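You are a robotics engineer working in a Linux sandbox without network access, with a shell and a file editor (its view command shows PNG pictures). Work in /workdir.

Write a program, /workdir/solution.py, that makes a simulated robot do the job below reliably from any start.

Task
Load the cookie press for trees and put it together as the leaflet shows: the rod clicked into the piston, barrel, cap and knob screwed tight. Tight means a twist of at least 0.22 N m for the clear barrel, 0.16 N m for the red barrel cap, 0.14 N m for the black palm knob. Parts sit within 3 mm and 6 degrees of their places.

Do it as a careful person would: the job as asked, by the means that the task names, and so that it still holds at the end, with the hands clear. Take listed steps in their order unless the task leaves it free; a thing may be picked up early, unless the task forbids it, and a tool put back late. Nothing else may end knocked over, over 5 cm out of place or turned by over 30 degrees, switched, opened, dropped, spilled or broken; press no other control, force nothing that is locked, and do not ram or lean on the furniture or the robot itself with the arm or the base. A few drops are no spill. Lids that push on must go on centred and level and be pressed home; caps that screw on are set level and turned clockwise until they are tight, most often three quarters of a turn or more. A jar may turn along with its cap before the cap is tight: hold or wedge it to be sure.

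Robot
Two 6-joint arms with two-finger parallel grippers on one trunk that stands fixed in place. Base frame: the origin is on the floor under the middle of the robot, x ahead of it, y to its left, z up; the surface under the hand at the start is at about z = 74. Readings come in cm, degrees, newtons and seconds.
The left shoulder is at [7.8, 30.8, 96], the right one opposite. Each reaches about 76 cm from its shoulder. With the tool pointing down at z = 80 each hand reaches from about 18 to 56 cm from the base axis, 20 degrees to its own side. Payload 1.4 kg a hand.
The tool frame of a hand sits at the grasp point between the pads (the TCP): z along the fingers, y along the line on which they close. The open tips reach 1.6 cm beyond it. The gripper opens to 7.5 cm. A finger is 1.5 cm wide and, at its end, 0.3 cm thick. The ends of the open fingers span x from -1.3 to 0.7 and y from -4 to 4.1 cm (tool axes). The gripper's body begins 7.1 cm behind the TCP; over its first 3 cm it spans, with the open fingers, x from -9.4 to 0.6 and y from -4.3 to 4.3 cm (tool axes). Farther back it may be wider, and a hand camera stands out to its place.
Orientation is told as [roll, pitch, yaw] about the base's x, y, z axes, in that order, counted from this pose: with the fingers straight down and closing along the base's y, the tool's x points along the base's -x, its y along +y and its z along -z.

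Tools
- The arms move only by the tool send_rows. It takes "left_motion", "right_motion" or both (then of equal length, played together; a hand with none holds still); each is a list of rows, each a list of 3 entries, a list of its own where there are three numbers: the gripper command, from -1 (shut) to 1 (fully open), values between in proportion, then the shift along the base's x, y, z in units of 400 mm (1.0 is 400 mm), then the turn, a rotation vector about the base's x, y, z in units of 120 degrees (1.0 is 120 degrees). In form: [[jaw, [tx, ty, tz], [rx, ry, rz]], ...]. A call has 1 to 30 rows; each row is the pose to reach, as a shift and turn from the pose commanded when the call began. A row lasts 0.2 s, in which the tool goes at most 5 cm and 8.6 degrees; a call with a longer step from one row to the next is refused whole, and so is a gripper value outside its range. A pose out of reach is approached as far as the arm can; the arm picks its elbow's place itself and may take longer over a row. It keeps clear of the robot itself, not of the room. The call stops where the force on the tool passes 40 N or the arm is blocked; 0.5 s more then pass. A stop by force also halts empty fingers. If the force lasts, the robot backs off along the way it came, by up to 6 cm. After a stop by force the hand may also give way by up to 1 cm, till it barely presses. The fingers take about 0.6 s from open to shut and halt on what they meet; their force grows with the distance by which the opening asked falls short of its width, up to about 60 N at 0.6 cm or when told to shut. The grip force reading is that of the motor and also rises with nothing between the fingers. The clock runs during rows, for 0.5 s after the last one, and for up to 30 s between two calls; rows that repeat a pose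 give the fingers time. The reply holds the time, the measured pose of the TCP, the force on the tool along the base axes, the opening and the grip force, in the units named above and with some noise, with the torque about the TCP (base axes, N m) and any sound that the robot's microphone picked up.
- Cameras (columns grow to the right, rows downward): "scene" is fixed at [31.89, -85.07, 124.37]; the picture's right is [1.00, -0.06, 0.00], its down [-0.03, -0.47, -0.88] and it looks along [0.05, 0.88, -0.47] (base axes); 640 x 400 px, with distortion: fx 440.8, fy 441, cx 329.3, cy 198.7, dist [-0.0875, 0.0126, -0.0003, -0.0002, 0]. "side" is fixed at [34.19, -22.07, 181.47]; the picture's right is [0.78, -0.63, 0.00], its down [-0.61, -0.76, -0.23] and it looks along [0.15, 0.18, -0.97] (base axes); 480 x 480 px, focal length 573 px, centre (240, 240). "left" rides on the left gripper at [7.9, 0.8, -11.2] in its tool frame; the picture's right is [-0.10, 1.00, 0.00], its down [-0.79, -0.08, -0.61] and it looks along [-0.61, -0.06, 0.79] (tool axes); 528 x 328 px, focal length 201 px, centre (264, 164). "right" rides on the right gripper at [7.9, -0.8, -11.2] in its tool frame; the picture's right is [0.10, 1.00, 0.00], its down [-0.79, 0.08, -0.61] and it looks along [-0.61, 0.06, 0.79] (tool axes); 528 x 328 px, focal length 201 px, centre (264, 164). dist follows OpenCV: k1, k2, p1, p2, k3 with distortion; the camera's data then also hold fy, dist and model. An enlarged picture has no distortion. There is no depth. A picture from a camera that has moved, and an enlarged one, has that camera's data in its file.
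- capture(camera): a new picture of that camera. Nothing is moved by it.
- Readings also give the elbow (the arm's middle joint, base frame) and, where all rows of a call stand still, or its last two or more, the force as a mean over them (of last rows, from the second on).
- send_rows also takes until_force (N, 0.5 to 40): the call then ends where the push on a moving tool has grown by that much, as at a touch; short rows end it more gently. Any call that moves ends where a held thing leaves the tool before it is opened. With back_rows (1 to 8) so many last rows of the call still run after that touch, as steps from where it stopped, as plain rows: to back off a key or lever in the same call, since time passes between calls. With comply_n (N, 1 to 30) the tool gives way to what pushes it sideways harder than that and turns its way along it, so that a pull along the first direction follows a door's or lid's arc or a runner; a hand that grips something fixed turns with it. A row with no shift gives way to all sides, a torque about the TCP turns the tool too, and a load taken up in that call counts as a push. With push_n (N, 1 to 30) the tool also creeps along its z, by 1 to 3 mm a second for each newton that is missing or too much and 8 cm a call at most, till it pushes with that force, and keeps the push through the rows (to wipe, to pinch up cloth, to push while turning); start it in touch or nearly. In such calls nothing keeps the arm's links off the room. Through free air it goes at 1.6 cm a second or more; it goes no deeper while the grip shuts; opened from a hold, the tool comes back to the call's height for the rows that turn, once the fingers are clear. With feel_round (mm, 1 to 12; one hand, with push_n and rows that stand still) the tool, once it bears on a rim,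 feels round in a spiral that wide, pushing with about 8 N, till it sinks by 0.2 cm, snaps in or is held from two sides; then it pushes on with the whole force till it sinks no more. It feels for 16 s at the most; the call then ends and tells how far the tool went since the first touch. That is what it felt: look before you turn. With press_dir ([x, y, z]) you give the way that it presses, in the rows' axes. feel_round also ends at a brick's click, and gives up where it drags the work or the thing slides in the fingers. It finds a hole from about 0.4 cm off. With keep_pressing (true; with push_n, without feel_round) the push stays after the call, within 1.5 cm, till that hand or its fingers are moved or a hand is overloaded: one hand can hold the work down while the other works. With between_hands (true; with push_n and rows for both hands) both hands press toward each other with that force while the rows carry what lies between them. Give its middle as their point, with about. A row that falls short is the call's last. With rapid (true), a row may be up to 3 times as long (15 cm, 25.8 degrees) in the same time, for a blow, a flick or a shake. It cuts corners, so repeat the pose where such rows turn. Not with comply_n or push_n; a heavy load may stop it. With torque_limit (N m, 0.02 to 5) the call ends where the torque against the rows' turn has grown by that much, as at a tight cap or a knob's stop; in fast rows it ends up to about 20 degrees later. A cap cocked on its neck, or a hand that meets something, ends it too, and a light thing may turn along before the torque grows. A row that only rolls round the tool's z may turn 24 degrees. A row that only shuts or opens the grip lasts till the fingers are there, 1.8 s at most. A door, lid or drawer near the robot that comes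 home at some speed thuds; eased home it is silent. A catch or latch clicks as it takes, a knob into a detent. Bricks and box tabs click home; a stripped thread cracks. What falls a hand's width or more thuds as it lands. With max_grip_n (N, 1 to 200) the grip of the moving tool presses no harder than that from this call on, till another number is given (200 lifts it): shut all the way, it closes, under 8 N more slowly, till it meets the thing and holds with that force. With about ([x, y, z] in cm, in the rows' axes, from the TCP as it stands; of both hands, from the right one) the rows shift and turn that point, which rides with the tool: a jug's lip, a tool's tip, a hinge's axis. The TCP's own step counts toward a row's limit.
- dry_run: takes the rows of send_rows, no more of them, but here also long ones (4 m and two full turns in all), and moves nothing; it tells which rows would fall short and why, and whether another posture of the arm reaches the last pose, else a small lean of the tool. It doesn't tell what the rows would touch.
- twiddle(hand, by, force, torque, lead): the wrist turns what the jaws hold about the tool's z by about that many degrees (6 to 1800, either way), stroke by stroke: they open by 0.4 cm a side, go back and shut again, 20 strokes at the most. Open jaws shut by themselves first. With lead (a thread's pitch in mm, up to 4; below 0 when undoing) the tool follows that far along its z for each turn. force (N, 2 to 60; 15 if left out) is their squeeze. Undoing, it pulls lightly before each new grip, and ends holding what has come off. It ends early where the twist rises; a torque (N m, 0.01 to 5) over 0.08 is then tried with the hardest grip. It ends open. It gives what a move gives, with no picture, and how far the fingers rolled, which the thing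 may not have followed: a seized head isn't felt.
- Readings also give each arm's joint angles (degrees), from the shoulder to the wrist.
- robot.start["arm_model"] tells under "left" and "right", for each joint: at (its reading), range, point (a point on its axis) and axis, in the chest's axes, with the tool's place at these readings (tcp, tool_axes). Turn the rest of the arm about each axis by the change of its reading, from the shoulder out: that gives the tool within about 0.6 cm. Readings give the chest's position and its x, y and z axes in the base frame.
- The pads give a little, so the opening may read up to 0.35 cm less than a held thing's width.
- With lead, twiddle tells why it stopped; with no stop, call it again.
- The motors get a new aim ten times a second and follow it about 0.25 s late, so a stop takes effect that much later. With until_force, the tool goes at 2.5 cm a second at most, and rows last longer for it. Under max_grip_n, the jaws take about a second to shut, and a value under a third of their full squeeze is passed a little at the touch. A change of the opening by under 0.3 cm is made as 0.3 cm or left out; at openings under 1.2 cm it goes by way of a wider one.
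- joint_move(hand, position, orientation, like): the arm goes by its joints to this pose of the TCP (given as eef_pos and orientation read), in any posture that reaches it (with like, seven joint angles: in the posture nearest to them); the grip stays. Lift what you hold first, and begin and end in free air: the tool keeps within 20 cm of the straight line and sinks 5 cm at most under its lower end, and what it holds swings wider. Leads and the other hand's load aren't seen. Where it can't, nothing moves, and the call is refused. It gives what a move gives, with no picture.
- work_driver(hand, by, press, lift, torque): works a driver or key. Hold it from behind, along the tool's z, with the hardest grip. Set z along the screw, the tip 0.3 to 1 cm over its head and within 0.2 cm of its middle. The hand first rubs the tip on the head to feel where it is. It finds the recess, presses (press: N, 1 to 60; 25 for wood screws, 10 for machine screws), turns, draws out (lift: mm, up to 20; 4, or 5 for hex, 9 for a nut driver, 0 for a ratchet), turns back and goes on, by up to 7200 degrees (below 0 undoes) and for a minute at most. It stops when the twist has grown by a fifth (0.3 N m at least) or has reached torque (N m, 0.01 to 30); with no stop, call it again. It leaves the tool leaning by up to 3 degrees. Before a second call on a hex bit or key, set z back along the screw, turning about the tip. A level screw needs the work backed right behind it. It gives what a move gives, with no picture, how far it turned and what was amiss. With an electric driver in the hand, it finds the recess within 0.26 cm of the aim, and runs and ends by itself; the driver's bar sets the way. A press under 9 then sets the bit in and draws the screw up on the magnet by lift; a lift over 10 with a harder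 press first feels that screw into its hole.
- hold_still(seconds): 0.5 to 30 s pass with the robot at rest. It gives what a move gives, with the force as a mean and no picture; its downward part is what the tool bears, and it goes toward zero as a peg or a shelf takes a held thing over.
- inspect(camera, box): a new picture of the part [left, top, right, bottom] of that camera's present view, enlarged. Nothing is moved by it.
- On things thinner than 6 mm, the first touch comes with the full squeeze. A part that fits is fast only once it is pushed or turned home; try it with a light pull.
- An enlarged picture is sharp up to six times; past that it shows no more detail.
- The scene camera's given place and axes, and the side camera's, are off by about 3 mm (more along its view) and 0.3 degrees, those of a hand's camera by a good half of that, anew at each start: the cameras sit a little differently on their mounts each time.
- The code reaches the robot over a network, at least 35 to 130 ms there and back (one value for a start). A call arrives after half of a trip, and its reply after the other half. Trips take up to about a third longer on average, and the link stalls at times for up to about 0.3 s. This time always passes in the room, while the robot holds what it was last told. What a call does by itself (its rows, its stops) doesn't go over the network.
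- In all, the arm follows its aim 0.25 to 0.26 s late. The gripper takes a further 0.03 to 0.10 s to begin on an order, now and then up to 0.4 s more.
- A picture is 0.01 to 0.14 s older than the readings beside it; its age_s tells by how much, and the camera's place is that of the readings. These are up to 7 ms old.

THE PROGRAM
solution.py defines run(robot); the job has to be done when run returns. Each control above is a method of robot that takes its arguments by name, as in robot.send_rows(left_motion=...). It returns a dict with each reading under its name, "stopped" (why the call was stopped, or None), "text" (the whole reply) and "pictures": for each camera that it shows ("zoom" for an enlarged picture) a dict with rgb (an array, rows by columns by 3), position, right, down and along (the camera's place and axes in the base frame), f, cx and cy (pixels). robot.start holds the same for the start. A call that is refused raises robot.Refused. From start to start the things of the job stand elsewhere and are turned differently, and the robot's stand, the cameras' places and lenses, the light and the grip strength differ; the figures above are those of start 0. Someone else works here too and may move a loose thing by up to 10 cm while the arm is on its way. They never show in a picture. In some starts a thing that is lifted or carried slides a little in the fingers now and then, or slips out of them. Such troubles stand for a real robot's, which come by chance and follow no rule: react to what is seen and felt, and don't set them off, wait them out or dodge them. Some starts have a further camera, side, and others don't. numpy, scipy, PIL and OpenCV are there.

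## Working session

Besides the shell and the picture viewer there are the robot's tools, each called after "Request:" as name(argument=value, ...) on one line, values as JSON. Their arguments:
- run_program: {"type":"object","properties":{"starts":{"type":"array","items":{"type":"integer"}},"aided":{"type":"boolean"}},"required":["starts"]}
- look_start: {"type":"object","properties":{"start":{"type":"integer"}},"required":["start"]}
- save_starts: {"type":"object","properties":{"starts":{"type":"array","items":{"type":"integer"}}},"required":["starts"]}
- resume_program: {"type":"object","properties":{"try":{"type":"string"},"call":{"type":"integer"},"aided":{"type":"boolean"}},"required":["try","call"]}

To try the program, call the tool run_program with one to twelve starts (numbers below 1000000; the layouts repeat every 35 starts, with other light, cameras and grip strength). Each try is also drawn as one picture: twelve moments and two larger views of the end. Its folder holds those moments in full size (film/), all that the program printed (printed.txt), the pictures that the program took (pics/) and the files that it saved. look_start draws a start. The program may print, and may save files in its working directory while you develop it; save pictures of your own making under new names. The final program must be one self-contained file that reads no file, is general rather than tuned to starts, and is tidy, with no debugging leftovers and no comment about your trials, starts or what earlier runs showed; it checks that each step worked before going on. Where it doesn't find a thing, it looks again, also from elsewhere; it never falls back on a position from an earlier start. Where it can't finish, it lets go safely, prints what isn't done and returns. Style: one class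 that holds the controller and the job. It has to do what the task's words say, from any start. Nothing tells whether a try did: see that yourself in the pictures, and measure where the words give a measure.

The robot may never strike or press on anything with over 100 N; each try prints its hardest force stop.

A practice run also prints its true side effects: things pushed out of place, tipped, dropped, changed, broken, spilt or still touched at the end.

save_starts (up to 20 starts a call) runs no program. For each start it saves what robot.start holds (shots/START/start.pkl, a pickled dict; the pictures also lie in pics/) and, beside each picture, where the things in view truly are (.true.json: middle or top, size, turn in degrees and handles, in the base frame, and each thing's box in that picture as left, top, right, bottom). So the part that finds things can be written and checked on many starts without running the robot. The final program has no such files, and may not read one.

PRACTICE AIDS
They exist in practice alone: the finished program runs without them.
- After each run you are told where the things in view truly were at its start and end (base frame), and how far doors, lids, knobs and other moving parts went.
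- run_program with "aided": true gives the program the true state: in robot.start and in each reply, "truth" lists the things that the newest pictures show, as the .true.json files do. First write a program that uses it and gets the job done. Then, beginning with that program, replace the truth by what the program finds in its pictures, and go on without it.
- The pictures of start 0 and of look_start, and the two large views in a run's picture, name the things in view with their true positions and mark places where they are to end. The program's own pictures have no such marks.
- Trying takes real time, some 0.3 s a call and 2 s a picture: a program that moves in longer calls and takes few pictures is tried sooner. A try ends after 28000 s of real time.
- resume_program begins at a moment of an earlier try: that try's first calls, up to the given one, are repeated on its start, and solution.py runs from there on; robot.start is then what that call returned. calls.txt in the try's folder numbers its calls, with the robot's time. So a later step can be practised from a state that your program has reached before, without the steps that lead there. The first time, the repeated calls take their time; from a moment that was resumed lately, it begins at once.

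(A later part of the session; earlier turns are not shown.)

```bash
cd /workdir; ls; wc -l src/*; ./ev 044 "" 200 40
```

```text
__pycache__
a1.py
a2.py
a3.py
b1.py
build.py
c1.py
c2.py
c3.py
cal0.pkl
cal0.py
d1.py
d2.py
dev.py
dev0.py
dr.py
dr2.py
dr3.py
dr4.py
dr5.py
e40.py
e41.py
e42.py
e43.py
e44.py
ed.py
ev
ex.py
fit0.py
g0.py
job.py
k1.py
kin0.py
lg
log.txt
mont.py
off.py
offcal.pkl
ov
pics
press.py
prof0.py
prof1.py
prof2.py
res.py
runs
shots
solution.py
src
src_032
start0
sv.py
t1.py
t10.py
t11.py
t12.py
t13.py
t14.py
t15.py
t16.py
t2.py
t20.py
t21.py
t3.py
t4.py
t5.py
t6.py
t7.py
t8.py
t9.py
v
x1.py
   366 src/p1_head.py
   286 src/p2_fit.py
   184 src/p3_space.py
   330 src/p4_core.py
    86 src/p5a_route.py
   159 src/p5b_find.py
   243 src/p6_grasp.py
   498 src/p7_job.py
  2152 total
== 044_start12
STALE right [-2.48 -1.03 -4.61] [3.  1.6 2.9]
STALE left [-2.13  2.41 -3.38] [0. 0. 6.]
ENDS h 1.54 barrel c[33.78 -0.62 80.59] tilt 0.6 true [33.9, -1.2, 80.5] tilt 179 yaw 29.0
TROUBLE the barrel is the wrong way up | mind_ends:2010 < mind_ends:106 < set_on_thread:2018 < screw_on:2054
STALE left [-1.91  2.04 -2.93] [-0.3 -0.6  8.2]
ENDS h 2.06 barrel c[33.17 -0.15 81.14] tilt 0.4 true [33.2, -0.5, 81.1] tilt 1 yaw -160.0
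ENDS h 2.08 barrel c[33.2  -0.31 81.17] tilt 0.2 true [33.2, -0.6, 81.1] tilt 0 yaw -160.0
ENDS h 1.97 barrel c[33.05 -0.55 81.06] tilt 0.1 true [33.1, -1.0, 81.0] tilt 0 yaw -32.0
INJECT knob
FORGET knob lose
TROUBLE the knob slipped out of the left hand | mind_load:1106 < play:1075 < play:114 < follow:1120 < follow:144 < travel:1229 < bring:1539 < insert:1737 < set_on_thread:2013 < screw_on:2054
TROUBLE the knob is nowhere to be seen | find:1393 < in_place:1759 < screw_on:2051
FORGET holder lose
TROUBLE the knob is nowhere to be seen | find:1393 < in_place:1759 < screw_on:2051
FORGET holder lose
TROUBLE the knob is nowhere to be seen | find:1393 < in_place:1759 < screw_on:2051
FORGET holder lose
TROUBLE the knob is nowhere to be seen | find:1393 < in_place:1759 < screw_on:2051
FORGET holder lose
TROUBLE the knob is nowhere to be seen | find:1393 < in_place:1759 < screw_on:2051
FORGET holder lose
TROUBLE the knob is nowhere to be seen | find:1393 < in_place:1759 < screw_on:2051
FORGET holder lose
TROUBLE the knob is nowhere to be seen | find:1393 < in_place:1759 < screw_on:2051
END t1495 calls 1102
== 044_start22
STALE right [-1.34 -1.26 -2.47] [0.  0.6 4. ]
ENDS h 2.03 barrel c[28.74 -3.39 81.05] tilt 0.3 true [28.9, -3.3, 81.1] tilt 1 yaw -83.0
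ENDS h 2.11 barrel c[28.63 -3.3  81.14] tilt 0.3 true [28.9, -3.2, 81.1] tilt 0 yaw -83.0
ENDS h 1.94 barrel c[28.22 -3.61 80.98] tilt 0.3 true [28.4, -3.5, 81.0] tilt 0 yaw 45.0
SHORT []
TROUBLE the barrel is not tight yet | screw_on:2075
SHORT []
TROUBLE the barrel is not tight yet | screw_on:2075
SHORT []
STALE right [-1.4  -0.73 -1.81] [-0.5 -0.8  2.7]
STALE right [-1.45 -0.75 -2.04] [-1.8 -1.3  3.1]
STALE right [-1.51 -0.71 -2.14] [-2.  -0.7  3.2]
INJECT cap
FORGET cap lose
TROUBLE the cap slipped out of the right hand | mind_load:1106 < play:1075 < play:114 < follow:1120 < follow:144 < travel:1229 < bring:1539 < insert:1737 < set_on_thread:2013 < screw_on:2054
SHORT []
TROUBLE the cap is not tight yet | screw_on:2075
INJECT knob
FORGET knob lose
TROUBLE the knob slipped out of the right hand | mind_load:1106 < play:1075 < play:114 < follow:1120 < follow:144 < travel:1229 < bring:1539 < insert:1737 < set_on_thread:2013 < screw_on:2054
FORGET knob lose
TROUBLE the knob has been moved | take:1495 < take:95 < fetch:1651 < fetch:119 < insert:1736 < set_on_thread:2013 < screw_on:2054
FORGET knob lose
TROUBLE the knob has been moved | take:1495 < take:95 < fetch:1651 < fetch:119 < insert:1736 < set_on_thread:2013 < screw_on:2054
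FORGET knob lose
FORGET coaster lose
FORGET knob lose
TROUBLE the knob has been moved | take:1495 < take:95 < fetch:1651 < fetch:119 < insert:1736 < set_on_thread:2013 < screw_on:2054
FORGET coaster lose
FORGET knob lose
FORGET coaster lose
FORGET knob lose
TROUBLE the knob has been moved | take:1495 < take:95 < fetch:1651 < fetch:119 < insert:1736 < set_on_thread:2013 < screw_on:2054
FORGET coaster lose
FORGET knob lose
FORGET coaster lose
FORGET knob lose
TROUBLE the knob has been moved | take:1495 < take:95 < fetch:1651 < fetch:119 < insert:1736 < set_on_thread:2013 < screw_on:2054
FORGET knob lose
TROUBLE the knob has been moved | take:1495 < take:95 < fetch:1651 < fetch:119 < insert:1736 < set_on_thread:2013 < screw_on:2054
== 044_start24
STALE right [-2.08 -1.28 -3.03] [-0.4  0.3  4.7]
ENDS h 1.51 barrel c[34.79 -7.18 80.53] tilt 0.3 true [34.7, -7.0, 80.5] tilt 179 yaw -121.0
TROUBLE the barrel is the wrong way up | mind_ends:2010 < mind_ends:106 < set_on_thread:2018 < screw_on:2054
STALE right [-2.66 -2.09 -3.72] [0.7 0.6 4.6]
ENDS h 1.98 barrel c[34.09 -7.62 81.  ] tilt 0.6 true [34.2, -7.5, 81.1] tilt 1 yaw -125.0
ENDS h 2.04 barrel c[34.23 -7.57 81.06] tilt 0.4 true [34.3, -7.4, 81.1] tilt 0 yaw -125.0
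ENDS h 1.96 barrel c[34.37 -7.71 80.98] tilt 0.3 true [34.4, -7.6, 81.0] tilt 0 yaw -4.0
INJECT rod
FORGET rod lose
TROUBLE the rod slipped out of the right hand | mind_load:1106 < play:1075 < play:114 < follow:1120 < follow:144 < travel:1229 < bring:1539 < insert:1737 < click_rod:1811
TROUBLE no hand can take the rod | roll_closer:1622 < fetch:1653 < fetch:119 < insert:1736 < click_rod:1811
END t507 calls 388
== 044_start27
INJECT disc
FORGET disc lose
TROUBLE the disc slipped out of the left hand | mind_load:1106 < play:1075 < play:114 < follow:1120 < follow:144 < travel:1229 < bring:1539 < insert:1737 < drop_in:1788
STALE right [-1.5  -2.58 -3.72] [-1.   0.4  2.7]
ENDS h 1.49 barrel c[28.62  3.93 80.59] tilt 0.8 true [29.4, 3.9, 80.5] tilt 179 yaw -98.0
TROUBLE the barrel is the wrong way up | mind_ends:2010 < mind_ends:106 < set_on_thread:2018 < screw_on:2054
STALE right [-1.49 -2.23 -4.24] [1.4 0.2 7.7]
ENDS h 2.03 barrel c[28.05  3.18 81.1 ] tilt 0.8 true [29.0, 3.3, 81.1] tilt 0 yaw -112.0
ENDS h 2.02 barrel c[28.14  3.08 81.1 ] tilt 0.6 true [28.9, 3.2, 81.1] tilt 0 yaw -112.0
ENDS h 1.92 barrel c[28.02  2.83 81.  ] tilt 0.4 true [28.8, 3.0, 81.0] tilt 0 yaw 16.0
SHORT []
TROUBLE the left hand shut to 0.0 cm instead of 5.9 | clasp:1478 < steady:1945 < last_stroke:1988 < last_stroke:112 < screw_on:2067
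SHORT []
TROUBLE the left arm finds no free way | route:1224 < travel:1229 < park:1238 < release:1998 < stand_stack:1966 < recover:2106 < stand_back:2143
END t410 calls 322
== 044_start28
FORGET ring lose
TROUBLE the ring slipped out of the right hand | mind_load:1106 < play:1075 < play:114 < follow:1120 < follow:144 < glide:1128 < shift:1131 < lift:1515 < take:1508 < take:95 < fetch:1651 < fetch:119 <
STALE left [-1.35  1.82 -2.61] [-0.8  1.9  5.4]
STALE left [-1.39  1.84 -2.62] [ 0.3 -0.3  5.3]
STALE left [-1.5   1.99 -2.59] [ 0.9 -1.3  3.1]
STALE left [-1.13  1.32 -1.86] [-1.   0.1  2.7]
STALE left [-1.4   1.8  -2.58] [-0.1  0.2  6.2]
STALE left [-1.55  1.75 -2.58] [-0.5 -1.2  3.3]
STALE left [-1.32  1.51 -2.1 ] [ 1.1 -1.4  2.8]
STALE left [-2.27  2.67 -3.64] [-2.1  2.5  9.7]
ENDS h 2.01 barrel c[29.02 -0.97 81.1 ] tilt 0.6 true [28.9, -0.9, 81.1] tilt 0 yaw 26.0
ENDS h 2.09 barrel c[29.02 -1.09 81.18] tilt 0.3 true [28.9, -0.9, 81.1] tilt 0 yaw 26.0
ENDS h 1.94 barrel c[29.12 -1.08 81.03] tilt 0.3 true [28.9, -1.0, 81.0] tilt 0 yaw 154.0
INJECT piston
FORGET piston lose
TROUBLE the piston slipped out of the right hand | mind_load:1106 < play:1075 < play:114 < follow:1120 < follow:144 < travel:1229 < bring:1539 < insert:1737 < drop_in:1788
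STALE right [-1.14 -2.92 -2.96] [0.5 1.8 8.6]
INJECT collar
FORGET collar lose
TROUBLE the collar slipped out of the right hand | mind_load:1106 < play:1075 < play:114 < follow:1120 < follow:144 < travel:1229 < bring:1539 < insert:1737 < drop_in:1788
END t1066 calls 831
== 044_start30
FORGET ring lose
TROUBLE the ring is not where it was | check:1462 < take:1501 < take:95 < fetch:1651 < fetch:119 < place_ring:2094
STALE right [-1.63 -1.33 -2.38] [1.  1.2 3.3]
ENDS h 1.55 barrel c[30.95 -5.27 80.54] tilt 1.0 true [31.1, -5.2, 80.5] tilt 179 yaw -88.0
TROUBLE the barrel is the wrong way up | mind_ends:2010 < mind_ends:106 < set_on_thread:2018 < screw_on:2054
STALE right [-1.49 -1.56 -2.65] [-2.  -1.2  4.8]
STALE right [-1.41 -1.61 -2.63] [1.1 0.2 4.4]
STALE right [-1.46 -1.76 -2.63] [1.9 2.2 2.9]
STALE right [-1.44 -1.77 -2.62] [1.7 0.4 1.6]
STALE right [-2.18 -2.54 -3.95] [2.  2.3 4.9]
ENDS h 2.57 barrel c[30.25 -4.47 81.68] tilt 1.8 true [30.7, -4.6, 81.6] tilt 1 yaw -134.0
ENDS h 2.06 barrel c[30.8  -4.73 81.13] tilt 0.3 true [31.3, -4.8, 81.1] tilt 0 yaw -135.0
ENDS h 2.00 barrel c[30.82 -4.81 81.06] tilt 0.2 true [31.2, -4.8, 81.0] tilt 0 yaw -7.0
INJECT cap
FORGET cap lose
TROUBLE the cap slipped out of the right hand | mind_load:1106 < play:1075 < play:114 < follow:1120 < follow:144 < travel:1229 < bring:1539 < insert:1737 < set_on_thread:2013 < screw_on:2054
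INJECT collar
FORGET collar lose
TROUBLE the collar slipped out of the right hand | mind_load:1106 < play:1075 < play:114 < follow:1120 < follow:144 < travel:1229 < bring:1539 < insert:1737 < drop_in:1788
END t1116 calls 800
== 044_start33
STALE left [-0.69  1.34 -2.07] [-0.1  0.2  1.1]
STALE left [-0.87  1.65 -2.55] [-0.7  1.3  3.2]
STALE left [-1.1   1.91 -3.06] [-1.  -1.2  3.1]
STALE left [-1.23  2.26 -3.57] [-0.9  0.5  1. ]
STALE left [-1.44  2.52 -4.03] [-0.8  1.1  5. ]
STALE left [-1.34  1.87 -3.31] [ 0.4 -0.7  4.9]
STALE left [-1.43  1.92 -3.34] [-0.2 -1.   3. ]
STALE left [-0.99  1.51 -2.3 ] [ 0.2 -1.   0.4]
STALE left [-2.06  2.85 -4.63] [0.3 0.6 5.8]
ENDS h 1.48 barrel c[33.13 -6.03 80.52] tilt 0.4 true [32.9, -6.0, 80.5] tilt 179 yaw 135.0
TROUBLE the barrel is the wrong way up | mind_ends:2010 < mind_ends:106 < set_on_thread:2018 < screw_on:2054
ENDS h 2.06 barrel c[32.68 -6.34 81.11] tilt 0.6 true [32.6, -5.9, 81.1] tilt 0 yaw -131.0
ENDS h 2.10 barrel c[32.69 -6.14 81.17] tilt 0.5 true [32.6, -5.7, 81.1] tilt 0 yaw -131.0
ENDS h 1.98 barrel c[32.33 -6.19 81.05] tilt 0.4 true [32.2, -5.8, 81.0] tilt 0 yaw -10.0
INJECT dough
FORGET dough lose
TROUBLE the dough slipped out of the left hand | mind_load:1106 < play:1075 < play:114 < follow:1120 < follow:144 < travel:1229 < bring:1539 < insert:1737 < drop_in:1788
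INJECT piston
FORGET piston lose
TROUBLE the piston slipped out of the right hand | mind_load:1106 < play:1075 < play:114 < follow:1120 < follow:144 < travel:1229 < bring:1539 < insert:1737 < drop_in:1788
INJECT knob
FORGET knob lose
TROUBLE the knob slipped out of the right hand | mind_load:1106 < play:1075 < play:114 < follow:1120 < follow:144 < travel:1229 < bring:1539 < insert:1737 < set_on_thread:2013 < screw_on:2054
TROUBLE the knob is nowhere to be seen | find:1393 < in_place:1759 < screw_on:2051
FORGET knob lose
FORGET star lose
TROUBLE the knob is nowhere to be seen | find:1393 < fetch:1646 < fetch:119 < insert:1736 < set_on_thread:2013 < screw_on:2054
FORGET knob lose
TROUBLE the knob is nowhere to be seen | find:1393 < fetch:1646 < fetch:119 < insert:1736 < set_on_thread:2013 < screw_on:2054
FORGET knob lose
TROUBLE the knob is nowhere to be seen | find:1393 < fetch:1646 < fetch:119 < insert:1736 < set_on_thread:2013 < screw_on:2054
TROUBLE the knob is nowhere to be seen | find:1393 < in_place:1759 < screw_on:2051
END t1569 calls 1251
== 044_start34
FORGET ring lose
TROUBLE the ring has been moved | take:1495 < take:95 < fetch:1651 < fetch:119 < place_ring:2094
INJECT ring
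FORGET ring lose
TROUBLE the ring slipped out of the right hand | mind_load:1106 < play:1075 < play:114 < follow:1120 < follow:144 < travel:1229 < bring:1539 < set_down:1558 < set_down:104 < place_ring:2094
ENDS h 1.53 barrel c[28.86 -1.51 80.59] tilt 0.2 true [28.6, -2.0, 80.5] tilt 180 yaw -116.0
TROUBLE the barrel is the wrong way up | mind_ends:2010 < mind_ends:106 < set_on_thread:2018 < screw_on:2054
ENDS h 2.04 barrel c[27.95 -2.24 81.09] tilt 1.1 true [27.7, -2.6, 81.1] tilt 1 yaw -76.0
ENDS h 2.16 barrel c[28.   -2.01 81.2 ] tilt 0.2 true [27.5, -2.2, 81.1] tilt 0 yaw -76.0
ENDS h 2.06 barrel c[28.21 -1.7  81.11] tilt 0.1 true [27.9, -2.0, 81.0] tilt 0 yaw 53.0
INJECT rod
FORGET rod lose
TROUBLE the rod slipped out of the right hand | mind_load:1106 < play:1075 < play:114 < follow:1120 < follow:144 < travel:1229 < bring:1539 < insert:1737 < click_rod:1811
TROUBLE no hand can take the rod | roll_closer:1622 < fetch:1653 < fetch:119 < insert:1736 < click_rod:1811
END t512 calls 416
```

```bash
cd /workdir; cat src/p1_head.py
```

```text
"""Loads the cookie press for trees and puts it together as its leaflet shows.

Lengths are in cm and angles in radians unless a name says otherwise. A pose is a pair (p, R).
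Every part is a body of revolution, with p in the middle of its foot and R[:, 2] along its axis.
One Kalman filter holds the poses of the parts and the errors of arms and cameras. It is fed by
fitting the parts' outlines to pictures, and all motion is planned in its corrected frame.
"""
import re
from itertools import product
from types import SimpleNamespace as Record

import cv2
import numpy as np
from scipy import ndimage
from scipy.spatial import ConvexHull, cKDTree
from scipy.spatial.transform import Rotation

DEG = np.pi / 180
UP = np.array([0.0, 0.0, 1.0])
TOOL_DOWN = np.diag([-1.0, 1.0, -1.0])
HANDS = ("left", "right")
CAMERAS = HANDS + ("scene",)
TABLE_Z = 74.0
FULL_OPENING = 7.5
TIP = 1.6  # how far the fingertips reach beyond the TCP


class Trouble(Exception):
    """A step did not work out."""


# ---------------------------------------------------------------- geometry

def unit(v):
    v = np.asarray(v, float)
    return v / np.maximum(np.linalg.norm(v, axis=-1, keepdims=True), 1e-12)


def dot(a, b):
    return (a * b).sum(-1)


def wrap(angle):
    return (angle + np.pi) % (2 * np.pi) - np.pi


def turn(vector):
    return Rotation.from_rotvec(vector).as_matrix()


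def turn_vector(R):
    return Rotation.from_matrix(R).as_rotvec()


def skew(v):
    return np.array([[0, -v[2], v[1]], [v[2], 0, -v[0]], [-v[1], v[0], 0]])


def swing(a, b):
    """The smallest rotation that takes direction a to direction b."""
    axis = np.cross(a, b)
    return turn(unit(axis) * np.arctan2(np.linalg.norm(axis), a @ b))


def angle_between(a, b):
    return np.arctan2(np.linalg.norm(np.cross(a, b)), a @ b)


def heading(angle):
    return np.stack([np.cos(angle), np.sin(angle), np.zeros_like(angle)], -1)


def along(axis):
    """Some frame whose z lies along the axis."""
    z = unit(axis)
    x = unit(np.cross([0, 1, 0] if abs(z[1]) < 0.9 else [1, 0, 0], z))
    return np.stack([x, np.cross(z, x), z], 1)


def compose(a, b):
    return a[0] + a[1] @ b[0], a[1] @ b[1]


def invert(a):
    return -a[1].T @ a[0], a[1].T


def blend(a, b, share):
    return a[0] + share * (b[0] - a[0]), turn(share * turn_vector(b[1] @ a[1].T)) @ a[1]


def shifted(pose, shift):
    return pose[0] + shift, pose[1]


def turned(pose, centre, R):
    return centre + R @ (pose[0] - centre), R @ pose[1]


def lever(arm):
    """Maps the small motion (shift, turn) of a frame to that of a point at the end of the arm."""
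    M = np.eye(6)
    M[:3, 3:] = -skew(arm)
    return M


def both(R):
    return np.kron(np.eye(2), R)


# ---------------------------------------------------------------- the gripper

def slab(*sections):
    """Face planes of the convex block through the sections (z, x from, x to, y from, y to)."""
    corners = [(x, y, z) for z, x0, x1, y0, y1 in sections for x in (x0, x1) for y in (y0, y1)]
    return np.unique(ConvexHull(corners).equations.round(6), axis=0)


FINGER = slab((1.75, -0.8, 0.9, -0.12, 0.45), (-5, -9.4, 1, -0.12, 2.3), (-7.1, -9.4, 1, -0.12, 2.3))
PALM = slab((-6.8, -9.6, 0.8, -5.5, 5.5), (-10, -9.6, 0.8, -5.5, 5.5))
WRIST = slab((-10, -7.6, -1.2, -3.2, 3.2), (-28, -9, 0, -4.5, 4.5))


def pierced(block, points, eye):
    """Which lines from the points to the eye pass through the convex block."""
    start = points @ block[:, :3].T + block[:, 3]
    slope = (eye @ block[:, :3].T + block[:, 3]) - start
    meet = -start / np.where(abs(slope) < 1e-9, 1e-9, slope)
    enter = np.where(slope < 0, meet, 0).max(1)
    leave = np.where(slope >= 0, meet, 1).min(1)
    return np.maximum(enter, 0) < np.minimum(leave, 1)


# ---------------------------------------------------------------- the things on the table

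def solid(profile, rims, sides, tint):
    """A body of revolution. The profile lists (radius, height) round its cross section; rims
    are the corners that show as circles, sides the segments that show as outlines."""
    profile = np.array(profile, float)
    radius, height = profile.max(0)
    cells = np.zeros((int(height / 0.02) + 3, int(radius / 0.02) + 3), np.uint8)
    cv2.fillPoly(cells, [np.round(profile / 0.02 + [0, 1]).astype(np.int32)], 1)
    if tint == "clear":
        cells[55:-55] = 0  # only the threads at its ends hide what is behind them
    return Record(flat=False, profile=profile, rims=rims, sides=sides, tint=tint, radius=radius,
                  height=height, half=np.array([radius, height / 2]),
                  girth=2 * np.pi * profile[rims, 0].sum() + 2 * height,
                  cells=cv2.erode(cells, np.ones((5, 5), np.uint8)) > 0)


def board(length, width, height, tint):
    x, y = length / 2, width / 2
    return Record(flat=True, tint=tint, height=height, half=np.array([x, y, height / 2]),
                  girth=2 * (length + width), block=slab((0, -x, x, -y, y), (height, -x, x, -y, y)),
                  corners=np.array([(x, y, height), (-x, y, height), (-x, -y, height), (x, -y, height)]))


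DISC = [(0, 0), (2.45, 0), (2.535, 0.11), (2.53, 0.3), (0, 0.3)]
SHAPES = {
    "leaflet": board(42.1, 30.25, 0.3, "white"),
    "coaster": solid([(0, 0), (4.1, 0), (4.183, 0.2), (4.2, 0.52), (4.1, 0.7), (0, 0.7)],
                     [2, 3], [], "white"),
    "cap": solid([(2.6, 0), (2.97, 0), (3, 1.2), (2.9, 1.6), (0.646, 2.1), (0.646, 1.3),
                  (2.6, 1.3)], [1, 2, 3, 4], [1], "red"),
    "disc": solid(DISC, [2, 3], [], "green"),
    "star": solid(DISC, [2, 3], [], "yellow"),
    "heart": solid(DISC, [2, 3], [], "pink"),
    "rack": board(25, 6, 0.6, "wood"),
    "dough": solid([(0, 0), (1.85, 0), (2.1, 0.25), (2.1, 7.35), (1.85, 7.6), (0, 7.6)],
                   [1, 2, 3, 4], [2], "tan"),
    "holder": solid([(0, 0), (2.4, 0), (2.4, 3), (0.7, 3), (0.7, 0.6), (0, 0.6)],
                    [1, 2], [1], "wood"),
    "piston": solid([(0, 0), (2.15, 0), (2.23, 0.14), (2.23, 0.74), (2.15, 0.8), (1, 0.8),
                     (1, 2.2), (0.75, 2.2), (0.622, 2.08), (0.622, 0.8), (0, 0.8)],
                    [2, 3, 6, 8], [2, 5], "white"),
    "collar": solid([(0.635, 0), (1.105, 0), (1.105, 2.4), (0.75, 2.4), (0.635, 2.3)],
                    [1, 2, 4], [1], "orange"),
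    "knob": solid([(0, 0), (1.174, 0), (1.993, 1.32), (2.062, 1.98), (1.797, 2.617), (0, 2.9)],
                  [1, 2, 4], [1, 2, 3], "black"),
    "ring": solid([(2.126, 0), (2.9, 0), (2.9, 1.2), (2.97, 1.2), (2.97, 2.6), (2.7, 2.6),
                   (2.6, 2.45), (2.6, 1.2), (2.126, 1.2)], [4, 5, 8], [], "steel"),
    "barrel": solid([(2.35, 0), (2.57, 0), (2.57, 10), (2.35, 10)], [1, 2], [1], "clear"),
    "rod": solid([(0, 0), (0.6, 0), (0.6, 9.85), (0.395, 9.85), (0.395, 10.9), (0.3, 11), (0, 11)],
                 [1, 2, 4], [1, 3], "steel"),
}


def middle(shape, pose):
    return pose[0] + pose[1][:, 2] * shape.height / 2


def upended(shape, pose):
    """The same body in the same place, with its foot and its top changed over."""
    return pose[0] + pose[1][:, 2] * shape.height, pose[1] * [1, -1, -1]


def within(shape, points):
    """Which points, given in the frame of a body of revolution, lie inside it."""
    row = np.clip((points[..., 2] / 0.02 + 1.5).astype(int), 0, shape.cells.shape[0] - 1)
    column = (np.hypot(points[..., 0], points[..., 1]) / 0.02 + 0.5).astype(int)
    return shape.cells[row, np.minimum(column, shape.cells.shape[1] - 1)]


def blocked(shape, points, eye):
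    """Which points the thing hides from the eye, all in the thing's frame."""
    if shape.flat:
        return pierced(shape.block, points + 0.3 * unit(eye - points), eye)
    rays, reach = unit(eye - points), np.linalg.norm(shape.half)
    centre = shape.height / 2 * UP - points
    nearest = dot(centre, rays)
    near = np.flatnonzero((dot(centre, centre) - nearest ** 2 < reach ** 2) & (nearest > -reach))
    depth = nearest[near, None] + np.arange(-reach, reach, 0.1)
    inside = within(shape, points[near, None] + depth[..., None] * rays[near, None])
    hidden = np.zeros(len(points), bool)
    hidden[near] = (inside & (depth > 0.1)).any(1)
    return hidden


def stretch(start, end, step):
    """Points along a straight edge and their tangents."""
    count = max(1, int(np.linalg.norm(end - start) / step))
    shares = (np.arange(count)[:, None] + 0.5) / count
    return start + shares * (end - start), np.tile(unit(end - start), (count, 1))


def outline(shape, eye, step):
    """Points on the edges that the thing shows to the eye and their tangents, in its frame."""
    if shape.flat:
        edges = [stretch(a, b, step) for a, b in zip(shape.corners, np.roll(shape.corners, 1, 0))]
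        return [np.vstack(part) for part in zip(*edges)]
    edges = []
    for radius, height in shape.profile[shape.rims]:
        a = np.linspace(0, 2 * np.pi, max(12, int(2 * np.pi * radius / step)), endpoint=False)
        edges.append((radius * heading(a) + height * UP, heading(a + np.pi / 2)))
    for k in shape.sides:
        (r0, z0), (r1, z1) = shape.profile[k:k + 2]
        cosine = (r0 + (r1 - r0) * (eye[2] - z0) / (z1 - z0)) / max(np.hypot(*eye[:2]), 1e-6)
        for sign in (1, -1) if abs(cosine) < 1 else ():
            out = heading(np.arctan2(eye[1], eye[0]) + sign * np.arccos(cosine))
            edges.append(stretch(r0 * out + z0 * UP, r1 * out + z1 * UP, step))
    points, tangents = (np.vstack(part) for part in zip(*edges))
    seen = ~blocked(shape, points, eye) | (shape.tint == "clear")
    return points[seen], tangents[seen]


# ---------------------------------------------------------------- the arms' kinematics

def arm_geometry(model, chest):
    """Link lengths and joint limits, for joint angles as solve_joints counts them."""
    used = [0, 1, 3, 4, 5, 6]
    point, axis = np.array(model["point"])[used] + chest, np.array(model["axis"])[used]
    tcp, axes = np.array(model["tcp"]) + chest, turn(turn_vector(np.array(model["tool_axes"]).T))
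    wrist = point[5] + axis[5] * ((point[4] - point[5]) @ axis[5])
    arm = Record(foot=np.r_[point[0, :2], point[1, 2]], tcp=axes.T @ (tcp - wrist),
                 shoulder=np.linalg.norm((point[1] - point[0])[:2]),
                 upper=np.linalg.norm(point[2] - point[1]),
                 fore=np.linalg.norm(point[3] - point[2]),
                 drop=np.linalg.norm(wrist - point[3]))
    angles = solve_joints(arm, tcp, axes)[0]
    sign = np.sign(dot(linkage(arm, angles).axes, axis))
    ends = (np.array(model["range"])[used] - np.array(model["at"])[used, None]) * DEG
    arm.limits = np.sort(angles[:, None] + sign[:, None] * ends, axis=1)
    return arm


def solve_joints(arm, p, R):
    """Joint angles for one or many tool poses, and the reach that is left over."""
    z = R[..., 2]
    wrist = p - R @ arm.tcp - arm.foot
    azimuth = np.arctan2(wrist[..., 1], wrist[..., 0])
    out, hinge = heading(azimuth), heading(azimuth + np.pi / 2)
    side_axis = unit(np.cross(z, hinge))
    drop = np.cross(hinge, side_axis)
    span = wrist - arm.drop * drop - arm.shoulder * out
    length = np.linalg.norm(span, axis=-1)
    cosine = (length ** 2 - arm.upper ** 2 - arm.fore ** 2) / (2 * arm.upper * arm.fore)
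    elbow = np.arccos(np.clip(cosine, -1, 1))
    shoulder = (np.arctan2(dot(span, out), span[..., 2])
                - np.arctan2(arm.fore * np.sin(elbow), arm.upper + arm.fore * np.cos(elbow)))
    pitch = wrap(np.arctan2(dot(drop, out), drop[..., 2]) - shoulder - elbow)
    side = np.arctan2(dot(z, np.cross(side_axis, drop)), dot(z, drop))
    roll = np.arctan2(dot(R[..., 1], side_axis), dot(R[..., 1], np.cross(side_axis, z)))
    return np.stack([azimuth, shoulder, elbow, pitch, side, roll], -1), arm.upper + arm.fore - length


def linkage(arm, angles):
    """The tool pose, and each joint's axis and a point on it, for one or many sets of angles."""
    a = [angles[..., k, None] for k in range(6)]
    out, hinge = heading(angles[..., 0]), heading(angles[..., 0] + np.pi / 2)

    def link(angle):
        return np.sin(angle) * out + np.cos(angle) * UP

    foot = arm.foot + 0 * out
    shoulder = foot + arm.shoulder * out
    elbow = shoulder + arm.upper * link(a[1])
    knuckle = elbow + arm.fore * link(a[1] + a[2])
    drop = link(a[1] + a[2] + a[3])
    wrist = knuckle + arm.drop * drop
    side_axis = np.cross(drop, hinge)
    z = np.cos(a[4]) * drop + np.sin(a[4]) * np.cross(side_axis, drop)
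    y = np.cos(a[5]) * np.cross(side_axis, z) + np.sin(a[5]) * side_axis
    R = np.stack([np.cross(y, z), y, z], -1)
    return Record(p=wrist + R @ arm.tcp, R=R,
                  axes=np.stack([UP + 0 * out, hinge, hinge, hinge, side_axis, z], -2),
                  points=np.stack([foot, shoulder, elbow, knuckle, wrist, wrist], -2))


def weight_torques(chain):
    """Roughly what the arm's own weight puts on each joint, in N m."""
    _, shoulder, elbow, knuckle, wrist, _ = np.moveaxis(chain.points, -2, 0)
    loads = [(1, 12, (shoulder + elbow) / 2), (2, 10, (elbow + knuckle) / 2),
             (3, 5, wrist), (5, 8, wrist + 4.6 * chain.R[..., 2])]
    return sum(dot(np.cross(at[..., None, :] - chain.points, -UP), chain.axes)
               * (np.arange(6) <= last) * newtons / 100 for last, newtons, at in loads)


# An arm's errors: offset, sag per N m and play of each joint, then shift and turn of its foot.
PLAY = np.array([0.1, 0.1, 0.15, 0.25, 0.25, 0.3]) * DEG
ARM_SPREAD = np.r_[np.array([0.8, 0.8, 0.8, 3, 3, 3]) * DEG,
                   np.array([0, 0.05, 0.08, 0.4, 0.6, 0.1]) * DEG,
                   PLAY, [0.5] * 3, [0.25 * DEG] * 3]
ARM_TYPICAL = np.r_[np.zeros(6), np.array([0, 0.07, 0.1, 0.8, 1.3, 0]) * DEG, np.zeros(12)]


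def joint_errors(arm, angles):
    torques = weight_torques(linkage(arm, angles))
    return arm.error[:6] + arm.error[6:12] * torques + arm.error[12:18], torques


def true_tool(arm, angles):
    """Where the tool truly is at these joint readings, and how the arm's errors move it."""
    errors, torques = joint_errors(arm, angles)
    chain = linkage(arm, angles + errors)
    pose = shifted(turned((chain.p, chain.R), arm.foot, turn(arm.error[21:])), arm.error[18:21])
    joints = np.vstack([np.cross(chain.axes, chain.p - chain.points).T, chain.axes.T])
    return pose, np.hstack([joints, joints * torques, joints, lever(chain.p - arm.foot)])


def joint_readings(arm, p, R):
    """What the joints read when the tool truly is at one or many poses, and the spare reach."""
    back = turn(-arm.error[21:])
    true, spare = solve_joints(arm, (p - arm.error[18:21] - arm.foot) @ back.T + arm.foot, back @ R)
    return true - joint_errors(arm, true - joint_errors(arm, true)[0])[0], spare


GIVE = np.array([0.72, 0.79, 0.82, 6.5, 7, 5.7]) * DEG  # how far each joint yields per N m


def pressing(arm, angles, force, torque=np.zeros(3)):
    """The joint readings to ask for so that the tool, held up at these, exerts a force and a torque."""
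    chain = linkage(arm, angles)
    return angles + GIVE * (np.cross(chain.axes, chain.p[..., None, :] - chain.points) @ force / 100
                            + chain.axes @ torque)


def within_reach(arm, p, R):
    """Joint readings for many tool poses, with the tool leant outwards where the wrist needs that."""
    for _ in range(15):
        angles = joint_readings(arm, p, R)[0]
        excess = np.clip(angles[:, 3:4] - arm.limits[3, 1] + 2 * DEG, 0, 10 * DEG)
        if not excess.any():
            break
        R = turn(-0.3 * excess * heading(angles[:, 0] + np.pi / 2)) @ R
    return angles
```

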